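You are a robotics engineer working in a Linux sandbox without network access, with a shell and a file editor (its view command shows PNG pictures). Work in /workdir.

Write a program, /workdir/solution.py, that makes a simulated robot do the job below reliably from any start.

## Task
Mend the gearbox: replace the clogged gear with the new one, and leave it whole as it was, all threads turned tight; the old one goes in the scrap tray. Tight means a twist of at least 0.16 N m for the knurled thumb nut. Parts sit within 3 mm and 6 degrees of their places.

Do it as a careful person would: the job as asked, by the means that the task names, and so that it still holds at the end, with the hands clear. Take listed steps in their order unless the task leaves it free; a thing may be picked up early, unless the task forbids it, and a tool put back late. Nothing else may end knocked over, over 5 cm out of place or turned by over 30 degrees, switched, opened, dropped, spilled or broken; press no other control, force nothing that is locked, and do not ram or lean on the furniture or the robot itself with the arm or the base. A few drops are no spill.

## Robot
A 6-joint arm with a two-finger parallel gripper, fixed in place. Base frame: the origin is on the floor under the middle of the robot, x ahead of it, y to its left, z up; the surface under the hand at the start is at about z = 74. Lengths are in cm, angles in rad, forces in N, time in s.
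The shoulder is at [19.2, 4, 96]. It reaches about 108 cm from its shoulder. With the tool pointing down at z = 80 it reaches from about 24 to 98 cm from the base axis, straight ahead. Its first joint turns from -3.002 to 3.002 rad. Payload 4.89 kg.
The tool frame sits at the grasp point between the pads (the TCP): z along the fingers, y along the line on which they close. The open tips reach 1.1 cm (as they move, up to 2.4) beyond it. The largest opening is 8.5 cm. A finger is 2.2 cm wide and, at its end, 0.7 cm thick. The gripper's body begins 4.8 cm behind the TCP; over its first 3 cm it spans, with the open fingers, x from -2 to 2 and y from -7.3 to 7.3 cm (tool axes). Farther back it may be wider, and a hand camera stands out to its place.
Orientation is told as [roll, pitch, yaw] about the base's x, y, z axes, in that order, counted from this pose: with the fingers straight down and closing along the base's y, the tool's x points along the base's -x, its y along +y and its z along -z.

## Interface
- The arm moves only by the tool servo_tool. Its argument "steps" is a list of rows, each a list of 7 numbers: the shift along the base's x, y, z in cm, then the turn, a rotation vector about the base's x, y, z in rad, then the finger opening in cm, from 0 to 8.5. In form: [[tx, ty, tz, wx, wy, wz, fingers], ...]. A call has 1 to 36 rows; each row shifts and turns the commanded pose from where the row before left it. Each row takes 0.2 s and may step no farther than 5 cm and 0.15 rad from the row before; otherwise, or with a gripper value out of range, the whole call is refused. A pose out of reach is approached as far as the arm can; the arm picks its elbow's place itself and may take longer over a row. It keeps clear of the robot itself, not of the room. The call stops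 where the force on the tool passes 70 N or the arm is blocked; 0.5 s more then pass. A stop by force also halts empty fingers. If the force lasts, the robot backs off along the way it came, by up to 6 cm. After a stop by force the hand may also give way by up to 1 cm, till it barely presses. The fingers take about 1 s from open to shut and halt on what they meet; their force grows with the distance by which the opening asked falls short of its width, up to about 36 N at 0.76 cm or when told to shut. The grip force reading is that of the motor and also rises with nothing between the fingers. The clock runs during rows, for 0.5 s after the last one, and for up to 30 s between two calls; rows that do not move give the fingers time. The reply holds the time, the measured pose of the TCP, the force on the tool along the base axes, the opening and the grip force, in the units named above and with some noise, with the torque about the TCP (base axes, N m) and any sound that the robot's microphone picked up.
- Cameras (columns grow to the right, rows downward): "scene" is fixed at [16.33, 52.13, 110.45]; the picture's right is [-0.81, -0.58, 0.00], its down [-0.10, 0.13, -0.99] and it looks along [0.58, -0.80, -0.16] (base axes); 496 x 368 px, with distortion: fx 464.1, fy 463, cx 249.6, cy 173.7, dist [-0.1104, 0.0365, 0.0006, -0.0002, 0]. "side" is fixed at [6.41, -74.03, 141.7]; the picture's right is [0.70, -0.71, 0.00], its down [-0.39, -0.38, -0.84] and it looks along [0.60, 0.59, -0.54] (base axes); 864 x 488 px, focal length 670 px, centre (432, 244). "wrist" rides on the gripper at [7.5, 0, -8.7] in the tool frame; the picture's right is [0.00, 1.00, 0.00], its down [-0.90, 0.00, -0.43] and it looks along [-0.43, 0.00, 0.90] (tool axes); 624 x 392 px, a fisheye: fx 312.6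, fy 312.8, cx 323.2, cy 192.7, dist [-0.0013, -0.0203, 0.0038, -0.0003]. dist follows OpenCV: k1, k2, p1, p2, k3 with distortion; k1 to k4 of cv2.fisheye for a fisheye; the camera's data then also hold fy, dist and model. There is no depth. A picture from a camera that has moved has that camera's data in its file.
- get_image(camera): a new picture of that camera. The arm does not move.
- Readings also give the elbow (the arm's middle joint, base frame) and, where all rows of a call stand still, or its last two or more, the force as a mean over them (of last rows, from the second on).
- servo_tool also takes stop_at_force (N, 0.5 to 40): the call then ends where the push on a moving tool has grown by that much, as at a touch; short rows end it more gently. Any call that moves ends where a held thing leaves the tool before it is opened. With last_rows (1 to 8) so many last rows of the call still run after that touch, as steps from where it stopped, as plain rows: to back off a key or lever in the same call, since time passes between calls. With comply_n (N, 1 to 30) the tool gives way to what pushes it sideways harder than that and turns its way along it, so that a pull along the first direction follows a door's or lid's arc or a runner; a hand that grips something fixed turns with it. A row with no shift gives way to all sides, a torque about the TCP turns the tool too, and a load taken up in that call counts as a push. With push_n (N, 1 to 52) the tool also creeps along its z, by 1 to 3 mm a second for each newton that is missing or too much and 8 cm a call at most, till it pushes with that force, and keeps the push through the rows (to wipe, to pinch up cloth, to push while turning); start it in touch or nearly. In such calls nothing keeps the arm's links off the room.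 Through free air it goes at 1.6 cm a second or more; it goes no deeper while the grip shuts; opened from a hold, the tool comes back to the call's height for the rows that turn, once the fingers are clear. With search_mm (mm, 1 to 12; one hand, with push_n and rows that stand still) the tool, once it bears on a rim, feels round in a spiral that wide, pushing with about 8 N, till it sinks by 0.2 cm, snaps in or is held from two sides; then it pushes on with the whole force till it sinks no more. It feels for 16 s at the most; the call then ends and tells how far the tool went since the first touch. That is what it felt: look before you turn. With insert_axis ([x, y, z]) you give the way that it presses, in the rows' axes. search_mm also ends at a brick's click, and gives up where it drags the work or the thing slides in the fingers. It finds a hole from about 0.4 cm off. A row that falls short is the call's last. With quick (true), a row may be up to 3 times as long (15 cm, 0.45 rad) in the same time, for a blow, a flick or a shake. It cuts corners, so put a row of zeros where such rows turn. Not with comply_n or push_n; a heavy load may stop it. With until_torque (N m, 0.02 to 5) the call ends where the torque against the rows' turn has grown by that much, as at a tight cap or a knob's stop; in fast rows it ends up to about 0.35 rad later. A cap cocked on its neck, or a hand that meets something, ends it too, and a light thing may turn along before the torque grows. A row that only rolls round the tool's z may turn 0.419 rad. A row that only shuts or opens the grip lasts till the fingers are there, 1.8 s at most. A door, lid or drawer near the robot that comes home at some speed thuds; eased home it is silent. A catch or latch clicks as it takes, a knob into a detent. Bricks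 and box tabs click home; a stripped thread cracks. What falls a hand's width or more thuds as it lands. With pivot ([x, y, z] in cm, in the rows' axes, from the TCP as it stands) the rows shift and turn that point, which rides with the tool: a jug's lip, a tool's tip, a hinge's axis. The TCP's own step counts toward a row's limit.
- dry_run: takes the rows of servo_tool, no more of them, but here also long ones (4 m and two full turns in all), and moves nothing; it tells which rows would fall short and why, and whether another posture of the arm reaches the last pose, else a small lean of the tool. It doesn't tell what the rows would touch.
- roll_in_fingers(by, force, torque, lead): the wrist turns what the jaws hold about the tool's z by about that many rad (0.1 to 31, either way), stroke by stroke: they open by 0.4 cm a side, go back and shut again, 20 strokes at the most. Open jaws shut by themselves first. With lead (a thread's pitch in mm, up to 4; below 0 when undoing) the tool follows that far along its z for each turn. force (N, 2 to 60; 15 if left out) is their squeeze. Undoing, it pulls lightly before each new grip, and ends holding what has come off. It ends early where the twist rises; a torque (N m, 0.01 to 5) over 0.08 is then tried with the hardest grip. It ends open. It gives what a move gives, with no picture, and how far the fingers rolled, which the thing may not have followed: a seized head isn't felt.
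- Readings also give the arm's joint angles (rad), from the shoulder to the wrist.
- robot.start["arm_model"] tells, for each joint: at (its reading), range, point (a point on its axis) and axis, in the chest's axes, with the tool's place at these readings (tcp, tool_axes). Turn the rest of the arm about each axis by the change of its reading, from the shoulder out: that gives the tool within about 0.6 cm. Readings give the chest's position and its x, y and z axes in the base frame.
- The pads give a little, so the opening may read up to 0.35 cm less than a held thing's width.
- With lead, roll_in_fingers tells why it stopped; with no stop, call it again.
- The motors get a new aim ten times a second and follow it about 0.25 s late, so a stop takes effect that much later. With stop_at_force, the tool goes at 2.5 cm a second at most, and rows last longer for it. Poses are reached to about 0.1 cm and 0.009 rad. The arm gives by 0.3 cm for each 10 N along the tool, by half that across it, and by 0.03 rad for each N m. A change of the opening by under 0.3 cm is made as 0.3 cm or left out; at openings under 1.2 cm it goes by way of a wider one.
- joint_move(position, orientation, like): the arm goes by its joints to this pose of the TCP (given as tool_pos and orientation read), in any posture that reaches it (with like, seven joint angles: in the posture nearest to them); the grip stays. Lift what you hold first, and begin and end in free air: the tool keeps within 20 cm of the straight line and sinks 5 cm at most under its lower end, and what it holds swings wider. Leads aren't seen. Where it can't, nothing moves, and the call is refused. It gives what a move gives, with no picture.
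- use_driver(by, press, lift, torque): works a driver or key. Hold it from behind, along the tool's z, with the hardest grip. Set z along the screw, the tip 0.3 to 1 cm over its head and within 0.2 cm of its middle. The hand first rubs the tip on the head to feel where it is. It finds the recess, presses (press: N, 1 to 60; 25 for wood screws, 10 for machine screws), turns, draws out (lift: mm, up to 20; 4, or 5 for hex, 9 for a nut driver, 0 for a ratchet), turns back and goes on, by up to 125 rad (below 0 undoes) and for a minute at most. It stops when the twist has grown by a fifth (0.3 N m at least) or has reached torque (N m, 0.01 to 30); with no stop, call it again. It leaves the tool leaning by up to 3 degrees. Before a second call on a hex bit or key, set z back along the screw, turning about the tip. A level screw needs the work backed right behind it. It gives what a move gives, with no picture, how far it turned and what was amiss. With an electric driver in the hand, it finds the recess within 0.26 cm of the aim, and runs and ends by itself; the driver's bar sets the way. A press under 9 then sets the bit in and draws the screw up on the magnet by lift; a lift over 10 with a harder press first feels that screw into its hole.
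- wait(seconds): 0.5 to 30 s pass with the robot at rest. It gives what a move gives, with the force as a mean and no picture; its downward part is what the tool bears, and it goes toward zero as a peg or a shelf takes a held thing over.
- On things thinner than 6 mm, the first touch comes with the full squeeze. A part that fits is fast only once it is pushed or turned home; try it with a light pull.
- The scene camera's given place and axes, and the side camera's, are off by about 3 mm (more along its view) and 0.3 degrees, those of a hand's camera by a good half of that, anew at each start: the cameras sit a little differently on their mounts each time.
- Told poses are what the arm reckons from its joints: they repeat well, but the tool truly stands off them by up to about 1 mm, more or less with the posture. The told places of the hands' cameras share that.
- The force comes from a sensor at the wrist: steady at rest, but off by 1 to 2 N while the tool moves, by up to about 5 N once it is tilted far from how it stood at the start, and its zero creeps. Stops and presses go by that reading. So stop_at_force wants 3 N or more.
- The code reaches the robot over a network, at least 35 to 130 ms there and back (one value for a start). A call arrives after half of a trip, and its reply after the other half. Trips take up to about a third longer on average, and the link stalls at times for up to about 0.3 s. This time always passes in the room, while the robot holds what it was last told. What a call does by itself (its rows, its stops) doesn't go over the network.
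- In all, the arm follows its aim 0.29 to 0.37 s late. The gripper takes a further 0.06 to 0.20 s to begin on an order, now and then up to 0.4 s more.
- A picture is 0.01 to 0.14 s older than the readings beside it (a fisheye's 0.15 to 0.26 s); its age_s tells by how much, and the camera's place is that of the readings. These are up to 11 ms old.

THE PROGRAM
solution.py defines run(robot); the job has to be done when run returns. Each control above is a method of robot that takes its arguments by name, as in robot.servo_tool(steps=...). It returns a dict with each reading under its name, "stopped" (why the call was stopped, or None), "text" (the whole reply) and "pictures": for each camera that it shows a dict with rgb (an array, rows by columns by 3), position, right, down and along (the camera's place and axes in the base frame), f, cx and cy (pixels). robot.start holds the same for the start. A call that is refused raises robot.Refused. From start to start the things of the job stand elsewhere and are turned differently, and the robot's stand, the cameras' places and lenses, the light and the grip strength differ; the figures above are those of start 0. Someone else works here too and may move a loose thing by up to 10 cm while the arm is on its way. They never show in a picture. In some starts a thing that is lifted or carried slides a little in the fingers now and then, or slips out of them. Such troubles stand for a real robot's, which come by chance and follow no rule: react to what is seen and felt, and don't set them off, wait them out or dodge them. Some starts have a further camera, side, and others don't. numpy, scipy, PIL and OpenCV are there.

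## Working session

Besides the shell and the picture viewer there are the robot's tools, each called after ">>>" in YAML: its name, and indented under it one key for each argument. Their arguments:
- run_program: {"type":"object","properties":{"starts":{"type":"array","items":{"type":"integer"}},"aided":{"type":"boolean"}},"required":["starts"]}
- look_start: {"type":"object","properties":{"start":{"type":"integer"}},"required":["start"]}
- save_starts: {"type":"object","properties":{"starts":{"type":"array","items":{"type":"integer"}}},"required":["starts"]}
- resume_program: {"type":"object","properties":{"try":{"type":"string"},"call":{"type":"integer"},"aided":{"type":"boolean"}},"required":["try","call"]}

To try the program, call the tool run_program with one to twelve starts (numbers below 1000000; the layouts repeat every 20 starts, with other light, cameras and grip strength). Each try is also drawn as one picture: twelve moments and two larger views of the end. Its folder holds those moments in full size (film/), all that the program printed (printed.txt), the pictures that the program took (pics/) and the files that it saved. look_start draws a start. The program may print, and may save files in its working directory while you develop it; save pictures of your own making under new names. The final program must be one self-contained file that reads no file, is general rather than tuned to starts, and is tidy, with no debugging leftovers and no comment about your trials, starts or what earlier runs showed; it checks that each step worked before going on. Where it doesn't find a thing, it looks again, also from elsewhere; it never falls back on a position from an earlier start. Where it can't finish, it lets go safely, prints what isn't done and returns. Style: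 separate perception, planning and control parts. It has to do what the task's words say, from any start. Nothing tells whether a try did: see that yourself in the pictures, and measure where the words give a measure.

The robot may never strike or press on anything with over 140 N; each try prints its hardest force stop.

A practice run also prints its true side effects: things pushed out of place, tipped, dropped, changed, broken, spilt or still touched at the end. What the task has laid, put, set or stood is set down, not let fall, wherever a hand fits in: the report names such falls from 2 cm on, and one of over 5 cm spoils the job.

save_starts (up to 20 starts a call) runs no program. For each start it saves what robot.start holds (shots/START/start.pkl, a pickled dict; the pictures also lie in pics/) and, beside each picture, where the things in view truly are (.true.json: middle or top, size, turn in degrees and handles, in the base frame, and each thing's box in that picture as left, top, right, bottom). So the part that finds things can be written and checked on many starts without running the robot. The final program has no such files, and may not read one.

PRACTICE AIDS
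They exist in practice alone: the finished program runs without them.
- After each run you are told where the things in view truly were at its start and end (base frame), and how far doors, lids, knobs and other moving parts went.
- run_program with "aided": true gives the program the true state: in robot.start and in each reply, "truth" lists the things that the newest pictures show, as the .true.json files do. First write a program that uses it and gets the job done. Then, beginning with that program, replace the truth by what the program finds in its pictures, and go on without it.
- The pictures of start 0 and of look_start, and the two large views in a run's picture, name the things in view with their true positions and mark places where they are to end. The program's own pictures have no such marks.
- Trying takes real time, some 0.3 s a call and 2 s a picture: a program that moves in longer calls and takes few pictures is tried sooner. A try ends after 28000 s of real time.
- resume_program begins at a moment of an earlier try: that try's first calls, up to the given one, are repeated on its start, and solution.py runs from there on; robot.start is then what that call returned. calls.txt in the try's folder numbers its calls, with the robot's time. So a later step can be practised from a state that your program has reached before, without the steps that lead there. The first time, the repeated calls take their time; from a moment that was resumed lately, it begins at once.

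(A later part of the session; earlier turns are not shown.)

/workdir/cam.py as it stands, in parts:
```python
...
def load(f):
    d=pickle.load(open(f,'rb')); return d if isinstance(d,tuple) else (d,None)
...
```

```bash
cd /workdir && ls && cat src/a_models.py && cat src/b_view.py
```

```text
body.py
cam.py
crop1.py
dev.py
fitmodel.py
lib.py
mont.py
o1.py
o2.py
pics
runs
shots
solution.py
src
start0
tab.py
v
"""Mends the extruder gearbox: strips it, swaps the clogged gear and builds it up again.

Lengths are in cm, angles in rad, forces in N. A pose is a 4 x 4 matrix in the base frame.
"""
from collections import namedtuple

import cv2
import numpy as np
from scipy import ndimage
from scipy.optimize import least_squares
from scipy.spatial.transform import Rotation


# ======================================================================================
# Geometry and the shapes of the things
# ======================================================================================

def pose_of(position=(0, 0, 0), turn=(0, 0, 0)):
    """The pose with this position and this rotation vector."""
    pose = np.eye(4)
    pose[:3, :3] = Rotation.from_rotvec(np.array(turn, float)).as_matrix()
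    pose[:3, 3] = position
    return pose


def level_pose(x, y, z, yaw=0.0):
    return pose_of((x, y, z), (0, 0, yaw))


def shifted(pose, shift):
    return pose_of(shift) @ pose


def raised(pose, height):
    return shifted(pose, (0, 0, height))


def nudged(pose, shift, turn):
    """The pose shifted, and turned about its own origin, along the base's axes."""
    result = pose_of(pose[:3, 3] + shift, turn)
    result[:3, :3] = result[:3, :3] @ pose[:3, :3]
    return result


def inverse(pose):
    return np.linalg.inv(pose)


def transform(pose, points):
    return np.asarray(points, float) @ pose[:3, :3].T + pose[:3, 3]


def turn_between(start, end):
    return Rotation.from_matrix(end[:3, :3] @ start[:3, :3].T).as_rotvec()


def yaw_of(pose):
    return np.arctan2(pose[1, 0], pose[0, 0])


def tilt_of(pose):
    return np.arccos(np.clip(pose[2, 2], -1, 1))


def wrap(angle, period=2 * np.pi):
    return (angle + period / 2) % period - period / 2


def length(vector):
    return float(np.linalg.norm(vector))


TABLE, HAND, BORE, GREEN, ORANGE, BLACK, BRASS, RED, CLOGGED, WHITE, SILVER, STEEL = range(12)

Solid = namedtuple("Solid", "round x y half_x half_y bottom top paint sharp")


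def box(x, y, half_x, half_y, bottom, top, paint, sharp=True):
    return Solid(False, x, y, half_x, half_y, bottom, top, paint, sharp)


def cylinder(x, y, radius, bottom, top, paint, sharp=True):
    return Solid(True, x, y, radius, radius, bottom, top, paint, sharp)


def circle_points(x, y, z, radius, spacing):
    angle = np.linspace(0, 2 * np.pi, max(20, int(2 * np.pi * radius / spacing)), endpoint=False)
    cos, sin, zero = np.cos(angle), np.sin(angle), np.zeros_like(angle)
    return np.c_[x + radius * cos, y + radius * sin, z + zero, -sin, cos, zero]


def line_points(start, end, spacing):
    start, span = np.array(start, float), np.subtract(end, start)
    count = max(1, int(length(span) / spacing))
    share = (np.arange(count)[:, None] + 1) / (count + 1)
    return np.c_[start + share * span, np.tile(span / length(span), (count, 1))]


def circle_crossing(origin, rays, x, y, radius):
    """Where each ray enters and leaves each endless upright cylinder."""
    dx, dy = origin[0] - x, origin[1] - y
    square = rays[:, :1] ** 2 + rays[:, 1:2] ** 2
    middle = -(rays[:, :1] * dx + rays[:, 1:2] * dy) / square
    gap = middle ** 2 - (dx ** 2 + dy ** 2 - radius ** 2) / square
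    half = np.where(gap > 0, np.sqrt(np.abs(gap)), -1e6)
    return middle - half, middle + half


class Shape:
    """A union of boxes and upright cylinders, with upright bores (x, y, radius) through it."""

    EDGE_SPACING = 0.16

    def __init__(self, solids, bores=()):
        self.solids, self.bores = solids, np.array(bores, float).reshape(-1, 3)
        self.low = np.array([(s.x - s.half_x, s.y - s.half_y, s.bottom) for s in solids])
        self.high = np.array([(s.x + s.half_x, s.y + s.half_y, s.top) for s in solids])
        self.round = np.array([s.round for s in solids])
        self.paints = np.array([s.paint for s in solids])
        self.centre = (self.low.min(0) + self.high.max(0)) / 2
        self.size = self.high.max(0) - self.low.min(0)
        self._edges = None

    def distances(self, points):
        """The signed distance of each point from each solid."""
        offset = np.abs(points[:, None] - (self.low + self.high) / 2)
        half = (self.high - self.low) / 2
        beyond = offset - half
        radial = np.hypot(offset[..., 0], offset[..., 1]) - half[:, 0]
        beyond[:, self.round, :2] = np.stack([radial, np.full_like(radial, -1e3)], -1)[:, self.round]
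        return np.linalg.norm(np.maximum(beyond, 0), axis=2) + np.minimum(beyond.max(2), 0)

    def edges_of(self, s):
        """Points and tangents along the edges of one solid."""
        step = self.EDGE_SPACING
        if s.round:
            return np.vstack([circle_points(s.x, s.y, z, s.half_x, step) for z in (s.bottom, s.top)])
        corners = [(s.x + i * s.half_x, s.y + j * s.half_y)
                   for i, j in ((-1, -1), (1, -1), (1, 1), (-1, 1))]
        lines = []
        for first, second in zip(corners, corners[1:] + corners[:1]):
            lines += [line_points((*first, z), (*second, z), step) for z in (s.bottom, s.top)]
            lines.append(line_points((*first, s.bottom), (*first, s.top), step))
        return np.vstack(lines)

    def exposed(self, edges, index):
        """Those edge points of a solid that no other solid covers."""
        others = np.delete(self.distances(edges[:, :3]), index, axis=1)
        return edges[(others > -0.01).all(1)]

    @property
    def edges(self):
        """Points and tangents along all sharp edges."""
        if self._edges is None:
            found = [self.exposed(self.edges_of(s), i) for i, s in enumerate(self.solids) if s.sharp]
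            for x, y, radius in self.bores:
                pierced = [s for s in self.solids
                           if abs(x - s.x) < s.half_x and abs(y - s.y) < s.half_y]
                for z in (min(s.bottom for s in pierced), max(s.top for s in pierced)):
                    found.append(circle_points(x, y, z, radius, self.EDGE_SPACING / 2))
            self._edges = np.vstack(found)
        return self._edges

    def outlines(self, eye):
        """The sharp edges together with the flanks of the cylinders as seen from the eye."""
        found = [self.edges]
        for s in self.solids:
            distance = np.hypot(eye[0] - s.x, eye[1] - s.y)
            if s.round and s.sharp and distance > 1.2 * s.half_x:
                for side in (-1, 1):
                    angle = np.arctan2(eye[1] - s.y, eye[0] - s.x) + side * np.arccos(s.half_x / distance)
                    foot = (s.x + s.half_x * np.cos(angle), s.y + s.half_x * np.sin(angle))
                    found.append(line_points((*foot, s.bottom), (*foot, s.top), self.EDGE_SPACING))
        return np.vstack(found)

    def cast(self, origin, rays):
        """The depth and the paint that each ray meets first; the depth is infinite at a miss."""
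        rays = np.where(np.abs(rays) < 1e-9, 1e-9, rays)
        first, second = (self.low - origin) / rays[:, None], (self.high - origin) / rays[:, None]
        near, far = np.minimum(first, second), np.maximum(first, second)
        if self.round.any():
            middle = (self.low + self.high)[self.round] / 2
            radius = (self.high - self.low)[self.round, 0] / 2
            near[:, self.round, 0], far[:, self.round, 0] = circle_crossing(
                origin, rays, middle[:, 0], middle[:, 1], radius)
        near, far = near.max(2), far.min(2)
        paint = np.broadcast_to(self.paints, near.shape)
        for bore in self.bores:
            enter, leave = circle_crossing(origin, rays, *bore)
            inside = (near > enter) & (near < leave)
            near = np.where(inside, leave, near)
            paint = np.where(inside & (paint != BLACK), BORE, paint)
        depth = np.where((near < far) & (near > 0), near, np.inf)
        nearest = np.arange(len(rays)), depth.argmin(1)
        return depth[nearest], paint[nearest]


Body = namedtuple("Body", "shape pose")

STUD_X, STUD_TOP, SHAFT_TOP, PLATE_TOP, PINION_TOP = 4.2, 10.85, 9.2, 5.8, 8.3
STUDS = (-STUD_X, STUD_X)

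FRAME = Shape(
    [box(0, 1.05, 6.05, 5.9, 0, 0.6, STEEL),
     box(0, 1.05, 4.2, 3.6, 0.6, 5.3, STEEL, sharp=False),
     box(0, 1.05, 5.2, 4.3, 5.3, PLATE_TOP, GREEN),
     cylinder(0, 3.15, 0.8, 7.2, PINION_TOP, BRASS, sharp=False),
     cylinder(0, 0, 0.25, PLATE_TOP, SHAFT_TOP, STEEL, sharp=False)]
    + [cylinder(x, 0, 0.25, PLATE_TOP, STUD_TOP, SILVER) for x in STUDS])

NEW_GEAR = Shape([cylinder(0, 0, 0.9, 0, 1.4, BRASS)], [(0, 0, 0.28)])

OLD_GEAR = Shape([cylinder(0, 0, 0.9, 0, 1.4, CLOGGED)])

GUIDE = Shape(
    [box(x, 0, 1.72, 1.4, 0, 1.75, ORANGE) for x in (-2.88, 2.88)]
    + [cylinder(x, 0, 0.8, 0, 1.75, ORANGE) for x in STUDS]
    + [cylinder(0, 0, 1.45, 1.5, 1.75, ORANGE), box(0, -1.7, 1.15, 1.15, 1.5, 1.75, ORANGE)],
    [(-STUD_X, 0, 0.32), (0, 0, 0.35), (STUD_X, 0, 0.32)])

WHEEL = Shape(
    [cylinder(0, 0, 2.4, 0, 0.6, WHITE, sharp=False), cylinder(0, 0, 0.9, 0.6, 1.8, WHITE)],
    [(0, 0, 0.28)])

COVER = Shape(
    [box(0, 0, 3.5, 2.55, 1.9, 2.15, GREEN), box(0, 0, 1.2, 2.7, 1.2, 2.1, GREEN, sharp=False)]
    + [box(x, 0, 0.5, 1.3, 0, 2.15, GREEN) for x in (-4.1, 4.1)]
    + [cylinder(x, 0, 0.8, 0, 2.15, GREEN) for x in STUDS],
    [(x, 0, 0.32) for x in STUDS])

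FAN = Shape(
    [box(0, 0, 2.0, 2.0, 0.3, 1.3, BLACK), box(0, 0, 3.7, 1.05, 0, 0.3, BLACK)]
    + [cylinder(x, 0, 1.1, 0, 0.3, BLACK) for x in STUDS],
    [(x, 0, 0.33) for x in STUDS])

NUT = Shape([cylinder(0, 0, 1.16, 1.3, 2.5, SILVER), cylinder(0, 0, 0.6, 0, 1.3, SILVER)],
            [(0, 0, 0.25)])


def tip_reach(opening):
    """How far the fingertips reach beyond the TCP at this opening."""
    return float(np.interp(opening, [0, 2.4, 4, 5.5, 7, 8.5], [2.41, 2.39, 2.24, 1.99, 1.6, 1.07]))


def hand_shape(opening):
    """The fingers and their links in the tool frame."""
    tip, half = tip_reach(opening), opening / 2
    solids = [box(0, 0, 2.2, 7.3, -9, -4.6, HAND)]
    for side in (-1, 1):
        inner = min(half, 0.6 * half + 0.8) - 0.1
        solids += [box(0, side * (half + 0.36), 1.16, 0.42, tip - 3.9, tip + 0.05, HAND),
                   box(0, side * (half + 1.1), 1.1, 0.45, tip - 3.9, tip - 0.75, HAND),
                   box(0, side * (inner + 7.3) / 2, 2.0, (7.3 - inner) / 2, -5, tip - 3.5, HAND)]
    return Shape(solids)


# ======================================================================================
# Perception
# ======================================================================================

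class Mount:
    """How the hand camera's true place differs from its told one: a shift and a turn."""

    def __init__(self):
        self.error = np.zeros(6)
        self.bloom = 0.0


class View:
    """One picture with its camera's geometry and, for the hand camera, the hand in it."""

    def __init__(self, picture, mount=None, hand=None):
        self.picture, self.mount, self.hand = picture, mount or Mount(), hand
        self.told = np.eye(4)
        self.told[:3] = np.array([picture[k] for k in ("right", "down", "along", "position")]).T
        self.told[:3, :3] = Rotation.from_matrix(self.told[:3, :3]).as_matrix()
        self.rgb = np.asarray(picture["rgb"], np.float32)
        self.smooth = cv2.GaussianBlur(self.rgb, (0, 0), 0.6)
        self.focal = np.array([picture["f"], picture.get("fy", picture["f"])])
        self.middle = np.array([picture["cx"], picture["cy"]]) - 0.5
        self.angles = np.linspace(0, 1.4 if picture.get("model") == "fisheye" else 0.95, 1500)
        self.radii = np.maximum.accumulate(self._lens(self.angles))

    def _lens(self, angle):
        """The distance from the picture's middle, in focal lengths, for each angle off the axis."""
        k = self.picture.get("dist", np.zeros(5))
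        if self.picture.get("model") == "fisheye":
            return angle * np.polyval([k[3], k[2], k[1], k[0], 1], angle ** 2)
        return np.tan(angle) * np.polyval([k[4], k[1], k[0], 1], np.tan(angle) ** 2)

    @property
    def pose(self):
        return self.told @ pose_of(self.mount.error[:3], self.mount.error[3:])

    @property
    def eye(self):
        return self.pose[:3, 3]

    def project(self, points):
        pose = self.pose
        local = (np.asarray(points, float) - pose[:3, 3]) @ pose[:3, :3]
        across = np.hypot(local[..., 0], local[..., 1]) + 1e-9
        radius = np.interp(np.arctan2(across, local[..., 2]), self.angles, self.radii, right=1e3)
        return self.middle + self.focal * local[..., :2] * (radius / across)[..., None]

    def rays(self, pixels):
        flat = (np.asarray(pixels, float) - self.middle) / self.focal
        radius = np.hypot(flat[..., 0], flat[..., 1]) + 1e-9
        angle = np.interp(radius, self.radii, self.angles)
        local = np.concatenate([flat * (np.sin(angle) / radius)[..., None], np.cos(angle)[..., None]], -1)
        return local @ self.pose[:3, :3].T

    def on_level(self, pixels, height):
        """The points at this height that the pixels show."""
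        rays = self.rays(pixels)
        return self.eye + rays * ((height - self.eye[2]) / np.minimum(rays[..., 2:], -1e-3))

    def shows(self, pixels, margin=6):
        """Whether the pixels lie well inside the picture and its lens circle."""
        rows, columns = self.rgb.shape[:2]
        inside = ((pixels >= margin) & (pixels < np.array([columns, rows]) - margin)).all(-1)
        return inside & (np.linalg.norm((pixels - self.middle) / self.focal, axis=-1) < 0.96)

    def cast(self, pixels, bodies):
        """The depth, the paint and the index of the body that each pixel should show."""
        rays, eye = self.rays(pixels), self.eye
        depth, paint = np.full(len(rays), np.inf), np.full(len(rays), TABLE)
        owner = np.full(len(rays), -1)
        for index, (shape, pose) in enumerate(list(bodies) + ([self.hand] if self.hand else [])):
            centre = transform(pose, shape.centre) - eye
            close = np.flatnonzero(centre @ centre - (rays @ centre) ** 2 < shape.size @ shape.size / 4)
            if len(close):
                hit, colour = shape.cast(transform(inverse(pose), eye), rays[close] @ pose[:3, :3])
                nearer = hit < depth[close]
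                close = close[nearer]
                depth[close], paint[close], owner[close] = hit[nearer], colour[nearer], index
        return depth, paint, owner


def sample(image, pixels):
    """The image's values at pixel positions, which have any shape that ends in 2."""
    flat = pixels.reshape(-1, 2).astype(np.float32)
    padded = np.pad(flat, ((0, -len(flat) % 1000), (0, 0))).reshape(-1, 1000, 2)
    values = cv2.remap(image, padded, None, cv2.INTER_LINEAR, borderMode=cv2.BORDER_REPLICATE)
    return values.reshape(-1, *image.shape[2:])[:len(flat)].reshape(*pixels.shape[:-1], *image.shape[2:])


Contour = namedtuple("Contour", "points pixels normals")


def visible_contour(view, body, others=(), thinning=1):
    """The points of a body's edges at which two different paints should meet in the view."""
    edges = body.shape.outlines(transform(inverse(body.pose), view.eye))[::thinning]
    world = transform(body.pose, edges[:, :3])
    pixels = view.project(world)
    along = view.project(world + 0.01 * edges[:, 3:] @ body.pose[:3, :3].T) - pixels
    normals = along[:, ::-1] * (1, -1) / (np.linalg.norm(along, axis=1, keepdims=True) + 1e-12)
    keep = np.flatnonzero(view.shows(pixels))
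    probes = pixels[keep] + np.array([0, -0.7, 0.7, -2.5, 2.5])[:, None, None] * normals[keep]
    depth, paint, _ = view.cast(probes.reshape(-1, 2), [body, *others])
    depth, paint = depth.reshape(5, -1), paint.reshape(5, -1)
    unhidden = depth[0] > np.linalg.norm(world[keep] - view.eye, axis=1) - 0.03
    clean = (paint[1] != paint[2]) & (paint[1] == paint[3]) & (paint[2] == paint[4])
    keep = keep[unhidden & clean & (paint != HAND).all(0)]
    return Contour(edges[keep, :3], pixels[keep], normals[keep])


def nearest_edges(view, contour, reach):
    """For each contour point the picture's edge across it: its offset, weight and bright side."""
    steps = np.arange(-reach - 1, reach + 1.01, 0.5)
    line = contour.pixels[:, None] + steps[:, None] * contour.normals[:, None]
    sideways = contour.normals[:, None, ::-1] * (1, -1)
    profile = sum(sample(view.smooth, line + side * sideways) for side in (-1, 0, 1)) / 3
    change = profile[:, 2:] - profile[:, :-2]
    slope = np.linalg.norm(change, axis=2) / np.sqrt(3)
    before, here, after = slope[:, :-2], slope[:, 1:-1], slope[:, 2:]
    merit = np.sqrt(here) * ((here >= before) & (here > after)) * np.exp(-(steps[2:-2] / reach) ** 2)
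    best = np.arange(len(merit)), merit.argmax(1)
    bend = np.minimum(before[best] - 2 * here[best] + after[best], -1e-6)
    offset = steps[2:-2][best[1]] + 0.25 * np.clip((before[best] - after[best]) / bend, -2, 2)
    weight = np.clip((here[best] - 2.5) / 8, 0, 1) * (merit[best] > 0)
    return offset, weight, np.sign(change[:, 1:-1][best].sum(1))
```

```bash
cd /workdir && cat dev.py fitmodel.py lib.py mont.py && ls runs/003* runs/006* && cat shots/0/pics/000_wrist.true.json
```

```text
import pickle,glob,os,sys
for f in sorted(glob.glob('/workdir/src/[a-c]*.py')): exec(open(f).read())
from mont import mont
DOWN0=np.diag([-1.,1.,-1.,1.])
def tool_of(r):
    T=np.eye(4); T[:3,:3]=Rotation.from_euler('xyz',r['orientation']).as_matrix()@DOWN0[:3,:3]; T[:3,3]=r['tool_pos']; return T
def LV(f,mount=None):
    p,r=pickle.load(open(f,'rb')); v=View(p,mount,Body(hand_shape(r['gripper_width']),tool_of(r))); v.reading=r; v.name=f; return v
def overlay(v,bodies,others=(),s=3,box=None,pad=15):
    im=cv2.resize(v.rgb[:,:,::-1].astype(np.uint8),None,fx=s,fy=s,interpolation=cv2.INTER_CUBIC); allp=[]
    for i,b in enumerate(bodies):
        c=visible_contour(v,b,[x for j,x in enumerate(bodies) if j!=i]+list(others))
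        if not len(c.points): continue
        o,w,_=nearest_edges(v,c,3); allp.append(c.pixels)
        for p,oo,ww in zip(c.pixels,o,w):
            cv2.circle(im,tuple(np.round(((p+.5)*s-.5)*4).astype(int)),4,(255,0,255) if abs(oo)<1 and ww>.3 else (0,255,255),-1,shift=2)
    if box is None and allp:
        a=np.vstack(allp); box=[*np.maximum(a.min(0)-pad,0).astype(int),*(a.max(0)+pad).astype(int)]
    if box is not None: im=im[box[1]*s:box[3]*s,box[0]*s:box[2]*s]
    return np.ascontiguousarray(im)
from dev import *
import time
P=dict(bx=6.05,by0=-4.85,by1=6.95,bz=.6,px=5.2,py0=-3.25,py1=5.35,pz0=5.3,sr=.25,st=10.85,
 gr=.9,gh=1.4,gb=.28,
 ux0=1.16,ux1=4.6,uy=1.4,uh=1.75,ue=.8,ur=1.45,uax=1.15,uay=-2.85,uat=1.5,ub=.32,ubc=.35,
 wr=.9,wh=1.8,wb=.28,wd=.6,
 cx=3.5,cy=2.55,ct=1.9,ch=2.15,cp0=3.6,cp1=4.6,cpy=1.3,ce=.8,cb=.32,
 fx=2.,fy=2.,fh=1.3,fs=.3,fsy=1.05,fe=1.1,fb=.33,
 nr=1.16,n0=1.3,nh=2.5,ns=.6,nb=.25)
if os.path.exists('P.pkl'): P.update(pickle.load(open('P.pkl','rb'))[0])
def shapes(P):
    g=type('o',(),P)
    S={}
    S['frame']=Shape([box(0,(g.by0+g.by1)/2,g.bx,(g.by1-g.by0)/2,0,g.bz,STEEL),box(0,1.05,4.2,3.6,.6,5.2,STEEL,False),box(0,(g.py0+g.py1)/2,g.px,(g.py1-g.py0)/2,g.pz0,5.8,GREEN),cylinder(0,3.15,.8,7.2,8.3,BRASS,False),cylinder(0,0,.25,5.8,9.2,STEEL,False)]+[cylinder(x,0,g.sr,5.8,g.st,SILVER) for x in STUDS])
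    S['new']=Shape([cylinder(0,0,g.gr,0,g.gh,BRASS)],[(0,0,g.gb)])
    S['guide']=Shape([box(s*(g.ux0+g.ux1)/2,0,(g.ux1-g.ux0)/2,g.uy,0,g.uh,ORANGE) for s in(-1,1)]+[cylinder(x,0,g.ue,0,g.uh,ORANGE) for x in STUDS]+[cylinder(0,0,g.ur,g.uat,g.uh,ORANGE),box(0,(g.uay-.55)/2,g.uax,(-g.uay-.55)/2,g.uat,g.uh,ORANGE)],[(-4.2,0,g.ub),(0,0,g.ubc),(4.2,0,g.ub)])
    S['big']=Shape([cylinder(0,0,2.4,0,g.wd,WHITE,False),cylinder(0,0,g.wr,g.wd,g.wh,WHITE)],[(0,0,g.wb)])
    S['cover']=Shape([box(0,0,g.cx,g.cy,g.ct,g.ch,GREEN),box(0,0,1.2,2.7,1.2,2.1,GREEN,False)]+[box(s*(g.cp0+g.cp1)/2,0,(g.cp1-g.cp0)/2,g.cpy,0,g.ch,GREEN) for s in(-1,1)]+[cylinder(x,0,g.ce,0,g.ch,GREEN) for x in STUDS],[(x,0,g.cb) for x in STUDS])
    S['fan']=Shape([box(0,0,g.fx,g.fy,g.fs,g.fh,BLACK),box(0,0,3.7,g.fsy,0,g.fs,BLACK)]+[cylinder(x,0,g.fe,0,g.fs,BLACK) for x in STUDS],[(x,0,g.fb) for x in STUDS])
    S['nut']=Shape([cylinder(0,0,g.nr,g.n0,g.nh,SILVER),cylinder(0,0,g.ns,0,g.n0,SILVER)],[(0,0,g.nb)])
    return S
m=Mount()
F=lambda r,pat:[LV(f,m) for f in sorted(glob.glob(f'runs/{r:03d}_start0/{pat}.pkl'))]
# instances: name -> (shape, x,y,z,yaw, fixed to the frame)
I={'frame':['frame',63,-15,74,0],'guide':['guide',63,-15,79.8,0],'big':['big',63,-15,81.55,0],'cover':['cover',63,-15,81.55,0],'fan':['fan',63,-15,83.7,0],'n1':['nut',58.8,-15,84,0],'n2':['nut',67.2,-15,84,0],
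 'guideT':['guide',63.03,1.95,74,0],'coverT':['cover',48.03,-1.02,74,0],'fanT':['fan',47.95,-11.9,74,0],'bigT':['big',48.05,8,74,0],'newT':['new',63.9,-30.5,74,0],'n2T':['nut',48,-22.03,74,0],'n1T':['nut',47.98,-28.02,74,0]}
if os.path.exists('P.pkl'):
    _,I,m.error,m.bloom=pickle.load(open('P.pkl','rb'))
sets=[(F(3,'top91*')+F(3,'y?')+F(3,'y?b')+F(4,'n0'),['frame','guide','big','cover','fan','n1','n2']),(F(6,'fan_[013]?'),['frame','guide','big','cover','fan']),(F(6,'cover_[013]?'),['frame','guide','big','cover']),
 (F(7,'big_*'),['frame','guide','big']),(F(8,'guide_*'),['frame','guide']),(F(9,'bare_*'),['frame']),(F(9,'guideT_*'),['guideT']),(F(7,'coverT_*'),['coverT','fanT']),(F(6,'fan_left')+F(6,'fan_put'),['fanT']),
 (F(8,'bigT*')+F(8,'big_left')+F(8,'big_put'),['bigT']),(F(9,'new_*'),['newT']),(F(6,'n0put')+F(12,'nut1_at')[:0],['n2T','n1T'])]
def bodies(S,I,names): return [Body(S[I[n][0]],level_pose(*I[n][1:])) for n in names]
if __name__=='__main__':
  from scipy.spatial import cKDTree
  for it,reach in enumerate([5,3,2,2]):
    S=shapes(P); keys=list(P); inst=list(I)
    dS={k:shapes({**P,k:P[k]+1e-4}) for k in keys}
    rows=[];rhs=[];W=[]
    nP=len(keys); nI=len(inst)*3; N=nP+nI+7+2
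    for vs,names in sets:
      for v in vs:
        B=bodies(S,I,names)
        for i,(b,n) in enumerate(zip(B,names)):
            c=visible_contour(v,b,B[:i]+B[i+1:])
            if len(c.points)<5: continue
            o,w,sg=nearest_edges(v,c,reach)
            J=np.zeros((len(o),N)); f=lambda pts,pose=b.pose:((v.project(transform(pose,pts))-c.pixels)*c.normals).sum(1)/1e-4
            eye=transform(inverse(b.pose),v.eye); e0=b.shape.outlines(eye)[:,:3]; idx=cKDTree(e0).query(c.points)[1]
            for j,k in enumerate(keys):
                s2=dS[k][I[n][0]]
                if np.array_equal(s2.low,b.shape.low) and np.array_equal(s2.high,b.shape.high) and np.array_equal(s2.bores,b.shape.bores): continue
                e1=s2.outlines(eye)[:,:3]
                if len(e1)==len(e0): J[:,j]=f(e1[idx])
            for j,d in enumerate([(1e-4,0,0,0),(0,1e-4,0,0),(0,0,0,1e-4)]): J[:,nP+3*inst.index(n)+j]=f(c.points,level_pose(*(np.array(I[n][1:])+d)))
            for j in range(6):
                m.error[j]+=1e-4; J[:,nP+nI+j]=f(c.points); m.error[j]-=1e-4
            J[:,nP+nI+6]=-sg
            J[:,-2]=(c.normals[:,0]); J[:,-1]=c.normals[:,1]
            rows.append(J); rhs.append(o+sg*m.bloom); W.append(w)
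    J=np.vstack(rows); r=np.concatenate(rhs); w0=np.concatenate(W); x=np.zeros(N)
    lam=np.full(N,1/.1**2*.3); lam[nP+nI+3:nP+nI+6]=1/.01**2; lam[-3:]=1; lam[-2:]=1e9
    for k in range(8):
        e=r-J@x; w=w0/(1+(e/(.6 if it else 1.5))**2); x=np.linalg.solve((J.T*w)@J+np.diag(lam),(J.T*w)@r)
    print(it,len(r),'med',np.median(np.abs(r)),np.median(np.abs(e)),'inl',np.mean(np.abs(e)<1))
    for j,k in enumerate(keys): P[k]+=x[j]
    for j,n in enumerate(inst): I[n][1]+=x[nP+3*j]; I[n][2]+=x[nP+3*j+1]; I[n][4]+=x[nP+3*j+2]
    m.error=m.error+x[nP+nI:nP+nI+6]; m.bloom+=x[nP+nI+6]
  print({k:round(float(v),3) for k,v in P.items()}); print({n:np.round(I[n][1:],3).tolist() for n in I}); print(m.error.round(4),m.bloom)
  pickle.dump((P,I,m.error,m.bloom),open('P.pkl','wb'))
import numpy as np, cv2, pickle
from scipy.spatial.transform import Rotation as Rot
R0=np.diag([-1.,1.,-1.])
def ori2R(o): return Rot.from_euler('xyz',o).as_matrix()@R0
def Rz(a): return Rot.from_rotvec([0,0,a]).as_matrix()
def tip(w): return np.interp(w,[0,1.8,2.4,4,5.5,7,8.5],[2.4,2.41,2.39,2.24,1.99,1.6,1.07])
def tr(l,name):
    return [(t['centre'],t.get('yaw'),t.get('tilt')) for t in l.get('truth',[]) if name in t['name'] and 'centre' in t]
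class Arm:
    def __init__(s,robot,g=None):
        s.r=robot; s.last=robot.start; s.sync()
        s.g=min(8.5,s.last['gripper_width']) if g is None else g
    @property
    def pos(s): return np.array(s.last['tool_pos'],float)
    @property
    def q6(s): return s.last['joint angles'][-1]
    @property
    def yaw(s): return s.last['joint angles'][0]-s.q6
    def servo(s,rows,**k):
        s.last=s.r.servo_tool(steps=[[float(x) for x in r] for r in rows],**k)
        for r in rows:
            s.p=s.p+r[:3]; s.R=Rot.from_rotvec(r[3:6]).as_matrix()@s.R; s.g=r[6]
        if s.last['stopped'] or 'push_n' in k or 'comply_n' in k: s.sync()
        return s.last
    def sync(s):
        s.p=s.pos; s.R=ori2R(s.last['orientation'])
    def move(s,p=None,R=None,g=None,step=3.,astep=.12,hold=0,**k):
        p=s.p if p is None else np.array(p,float); R=s.R if R is None else R
        if g is not None: s.g=g
        d=p-s.p; w=Rot.from_matrix(R@s.R.T).as_rotvec()
        n=int(max(1,np.ceil(np.linalg.norm(d)/step),np.ceil(np.linalg.norm(w)/astep)))
        rows=[list(d/n)+list(w/n)+[s.g]]*n+[[0]*6+[s.g]]*hold
        for i in range(0,len(rows),36):
            s.servo(rows[i:i+36],**k)
            if s.last['stopped']: print('STOP',s.last['stopped'][:70]); break
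        return s.last
    def rel(s,d,**k): return s.move(s.p+np.array(d,float),**k)
    def spin(s,a,dz=0,astep=.4,**k):
        n=int(max(1,np.ceil(abs(a)/astep)))
        rows=[[0,0,dz/n,0,0,a/n,s.g]]*n
        for i in range(0,n,36):
            s.servo(rows[i:i+36],**k)
            if s.last['stopped']: print('STOP',s.last['stopped'][:120]); break
    def to_yaw(s,y): s.spin(y-s.yaw); s.move(R=Rz(y)@R0)
    def grip(s,g,n=1): s.servo([[0]*6+[g]]*n)
    def wait(s,t=.5): s.last=s.r.wait(seconds=t)
    def show(s,tag=''):
        l=s.last; print(tag,'t',l['time'],l['tool_pos'],'e',np.round(s.pos-s.p,2).tolist(),l['orientation'],'F',l.get('mean force',l['contact_force']),'T',l['ft_torque'],'w',l['gripper_width'],l['gripper_force'],[ (k,l[k]) for k in l if 'sound' in k or 'hear' in k] or '')
    def pic(s,name,cam='wrist'):
        r=s.r.get_image(camera=cam); p=r['pictures'][cam]
        pickle.dump((p,{k:v for k,v in r.items() if k!='pictures'}),open(f'{name}.pkl','wb'))
        s.lp=r
        return p
def survey(a,C,z,tag):
    C=np.array(list(C)+[0.])
    a.move(C+[0,0,z+6],g=8.5)
    for i,y in enumerate([0,np.pi/2,-np.pi/2]):
        a.to_yaw(y); a.move(C+[0,0,z+2.5],hold=2); a.pic(f'{tag}_{i}a')
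        a.move(C+Rz(y)@[-3,0,z+1.5],hold=2); a.pic(f'{tag}_{i}b')
        a.move(C+[0,0,z+4])
    a.to_yaw(0); a.move(C+[5,0,z+1.5],hold=2); a.pic(f'{tag}_top'); a.move(C+[0,0,z+4])
def take(a,tag,P,g,park,name,yaw=0,g2=0):
    a.move([P[0],P[1],90],Rz(yaw)@R0,g=g); a.move([P[0],P[1],P[2]+1]); a.move(P,step=.3,stop_at_force=4,hold=2); a.show('at '+tag); a.pic(tag+'_at'); a.grip(g2); a.show('grip'); a.pic(tag+'_grip')
    a.rel([0,0,1],step=.15); a.show('up1'); a.move([P[0],P[1],91],step=.5); a.show('up'); a.pic(tag+'_held');print(tr(a.lp,name))
    a.move(list(park)+[a.p[2]]); a.move(list(park)+[79.5],hold=2); a.pic(tag+'_low'); a.move(list(park)+[75],step=.15,stop_at_force=3); a.show('down'); a.grip(g); a.pic(tag+'_put'); a.rel([0,0,4],hold=2); a.pic(tag+'_left'); print(tr(a.lp,name))
    a.move(list(park)+[92])
def settle(a,P,R=None,n=4,v=False):
    P=np.array(P,float); R=a.R if R is None else R
    a.move(P,R,hold=1); es=[]
    for i in range(n+1):
        e=P-a.pos; w=Rot.from_matrix(R@ori2R(a.last['orientation']).T).as_rotvec(); es.append((np.round(e,2).tolist(),np.round(w,3).tolist()))
        if np.abs(e).max()<.025 and np.abs(w).max()<.004 or i==n: break
        a.servo([list(e)+list(w)+[a.g],[0]*6+[a.g]])
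    if v: print(es)
    a.p=P.copy(); a.R=R.copy()
def probe(a,P,R,z0,z1,offs,tag):
    for o in offs:
        settle(a,[P[0]+o[0],P[1]+o[1],z0],Rz(o[2])@R if len(o)>2 else R); p0=a.pos
        a.servo([[0,0,-.1,0,0,0,a.g]]*int(round((z0-z1)/.1)),stop_at_force=5)
        print(tag,o,'start',np.round(p0[:2]-P[:2],2),'end',np.round(a.pos[:2]-P[:2],2),a.pos[2],a.last['contact_force'],bool(a.last['stopped']))
        a.sync(); a.move([a.p[0],a.p[1],z0],step=.3)
import sys,pickle,cv2,numpy as np,glob
def load(f):
    d=pickle.load(open(f,'rb')); return d[0] if isinstance(d,tuple) else d
def mont(ims,cols,out):
    h=max(i.shape[0] for i in ims); w=max(i.shape[1] for i in ims)
    ims=[cv2.copyMakeBorder(i,0,h-i.shape[0],0,w-i.shape[1],0) for i in ims]
    while len(ims)%cols: ims.append(ims[0]*0)
    cv2.imwrite(out,np.vstack([np.hstack(ims[i:i+cols]) for i in range(0,len(ims),cols)]))
if __name__=='__main__':
    d=sys.argv[1]; cols=int(sys.argv[2]); sc=float(sys.argv[3]); box=None if sys.argv[4]=='-' else [int(x) for x in sys.argv[4].split(',')]
    ims=[]
    for n in sys.argv[5:]:
      for f in sorted(glob.glob(f'{d}/**/{n}.pkl',recursive=True)):
        im=load(f)['rgb'][:,:,::-1]
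        if box: im=im[box[1]:box[3],box[0]:box[2]]
        im=cv2.resize(im,None,fx=sc,fy=sc,interpolation=cv2.INTER_CUBIC); cv2.putText(im,f.split('/')[-1][:-4],(5,20),0,.7,(0,0,255),2); ims.append(im)
    mont(ims,cols,'v/a.png')
runs/003_start0:
calls.txt
film
film.png
leaf0.pkl
leaf1.pkl
leaf2.pkl
pics
printed.txt
solution.py
top100.pkl
top91.pkl
top91b.pkl
y0.pkl
y0b.pkl
y0c.pkl
y1.pkl
y1b.pkl
y1c.pkl

runs/006_start0:
calls.txt
cover_0a.pkl
cover_0b.pkl
cover_1a.pkl
cover_1b.pkl
cover_2a.pkl
cover_2b.pkl
cover_3a.pkl
cover_3b.pkl
cover_top.pkl
fan_0a.pkl
fan_0b.pkl
fan_1a.pkl
fan_1b.pkl
fan_2a.pkl
fan_2b.pkl
fan_3a.pkl
fan_3b.pkl
fan_at.pkl
fan_grip.pkl
fan_held.pkl
fan_left.pkl
fan_low.pkl
fan_put.pkl
fan_top.pkl
film
film.png
n0held.pkl
n0low.pkl
n0put.pkl
pics
printed.txt
solution.py
{"time_s": 0.0, "things": [{"name": "new gear", "centre": [63.8, -30.4, 74.7], "size": [1.8, 1.8, 1.4], "yaw": 106.0, "tilt": 0, "foot_top_z": [74.0, 75.4], "box": [360, 269, 371, 281]}, {"name": "filament guide", "centre": [63.0, -15.7, 80.7], "size": [4.3, 10.0, 1.8], "yaw": -90.0, "tilt": 0, "foot_top_z": [79.8, 81.5]}, {"name": "large reduction gear", "centre": [63.0, -15.0, 82.4], "size": [5.1, 5.1, 1.8], "yaw": -90.0, "tilt": 0, "foot_top_z": [81.5, 83.3]}, {"name": "gear cover", "centre": [63.0, -15.0, 82.6], "size": [5.4, 10.0, 2.2], "yaw": -90.0, "tilt": 0, "foot_top_z": [81.5, 83.7]}, {"name": "bracket fan", "centre": [63.0, -15.0, 84.4], "size": [4.0, 10.6, 1.4], "yaw": -90.0, "tilt": 0, "foot_top_z": [83.7, 85.1]}, {"name": "knurled thumb nut", "centre": [58.8, -15.0, 85.2], "size": [2.4, 2.4, 2.5], "yaw": -90.0, "tilt": 0, "foot_top_z": [84.0, 86.5]}, {"name": "knurled thumb nut", "centre": [67.2, -15.0, 85.2], "size": [2.4, 2.4, 2.5], "yaw": -90.0, "tilt": 0, "foot_top_z":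 [84.0, 86.5]}, {"name": "clogged gear", "centre": [63.0, -15.0, 80.5], "size": [1.8, 1.8, 1.4], "yaw": -90.0, "tilt": 0, "foot_top_z": [79.8, 81.2]}, {"name": "scrap tray", "top": [69.0, -45.0, 74.4], "size": [9.4, 7.4], "yaw": -90.0}]}
```

```bash
cd /workdir && python3 - <<'E'
import pickle
p,r=pickle.load(open('runs/006_start0/fan_top.pkl','rb'))
print(r.keys()); print({k:v for k,v in r.items() if k!='truth'}); print({k:v for k,v in p.items() if k!='rgb'})
s=pickle.load(open('shots/0/start.pkl','rb')); print(s.keys()); print({c:{k:v for k,v in p.items() if k!='rgb'} for c,p in s['pictures'].items()})
E
```

```text
dict_keys(['stopped', 'text', 'taken', 'truth'])
{'stopped': None, 'text': 'taken', 'taken': ''}
{'position': array([ 62.87, -14.88,  96.2 ]), 'right': array([ 0.0056,  1.    , -0.0012]), 'down': array([ 0.9015, -0.0046,  0.4328]), 'along': array([ 0.4328, -0.0035, -0.9015]), 'f': 312.6, 'cx': 323.2, 'cy': 192.7, 'fy': 312.8, 'dist': array([-0.0013, -0.0203,  0.0038, -0.0003]), 'model': 'fisheye', 'age_s': 0.206}
dict_keys(['stopped', 'text', 'time', 'tool_pos', 'orientation', 'contact_force', 'ft_torque', 'gripper_width', 'gripper_force', 'joint angles', 'elbow', 'chest position', 'chest axes', 'pictures', 'arm_model'])
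{'scene': {'position': array([ 16.33,  52.13, 110.45]), 'right': array([-0.8124, -0.5831,  0.    ]), 'down': array([-0.0959,  0.1336, -0.9864]), 'along': array([ 0.5752, -0.8013, -0.1644]), 'f': 464.1, 'cx': 249.6, 'cy': 173.7, 'fy': 463.0, 'dist': array([-0.1104,  0.0365,  0.0006, -0.0002,  0.    ]), 'model': 'radial', 'age_s': 0.09}, 'wrist': {'position': array([ 24.28, -38.54, 120.33]), 'right': array([0.e+00, 1.e+00, 8.e-04]), 'down': array([ 9.023e-01, -4.000e-04,  4.311e-01]), 'along': array([ 4.311e-01,  7.000e-04, -9.023e-01]), 'f': 312.6, 'cx': 323.2, 'cy': 192.7, 'fy': 312.8, 'dist': array([-0.0013, -0.0203,  0.0038, -0.0003]), 'model': 'fisheye', 'age_s': 0.205}, 'side': {'position': array([  6.41, -74.03, 141.7 ]), 'right': array([ 0.7004, -0.7137,  0.    ]), 'down': array([-0.3866, -0.3795, -0.8405]), 'along': array([ 0.5999,  0.5888, -0.5417]), 'f': 670.4, 'cx': 432.0, 'cy': 244.0, 'age_s': 0.072}}
```

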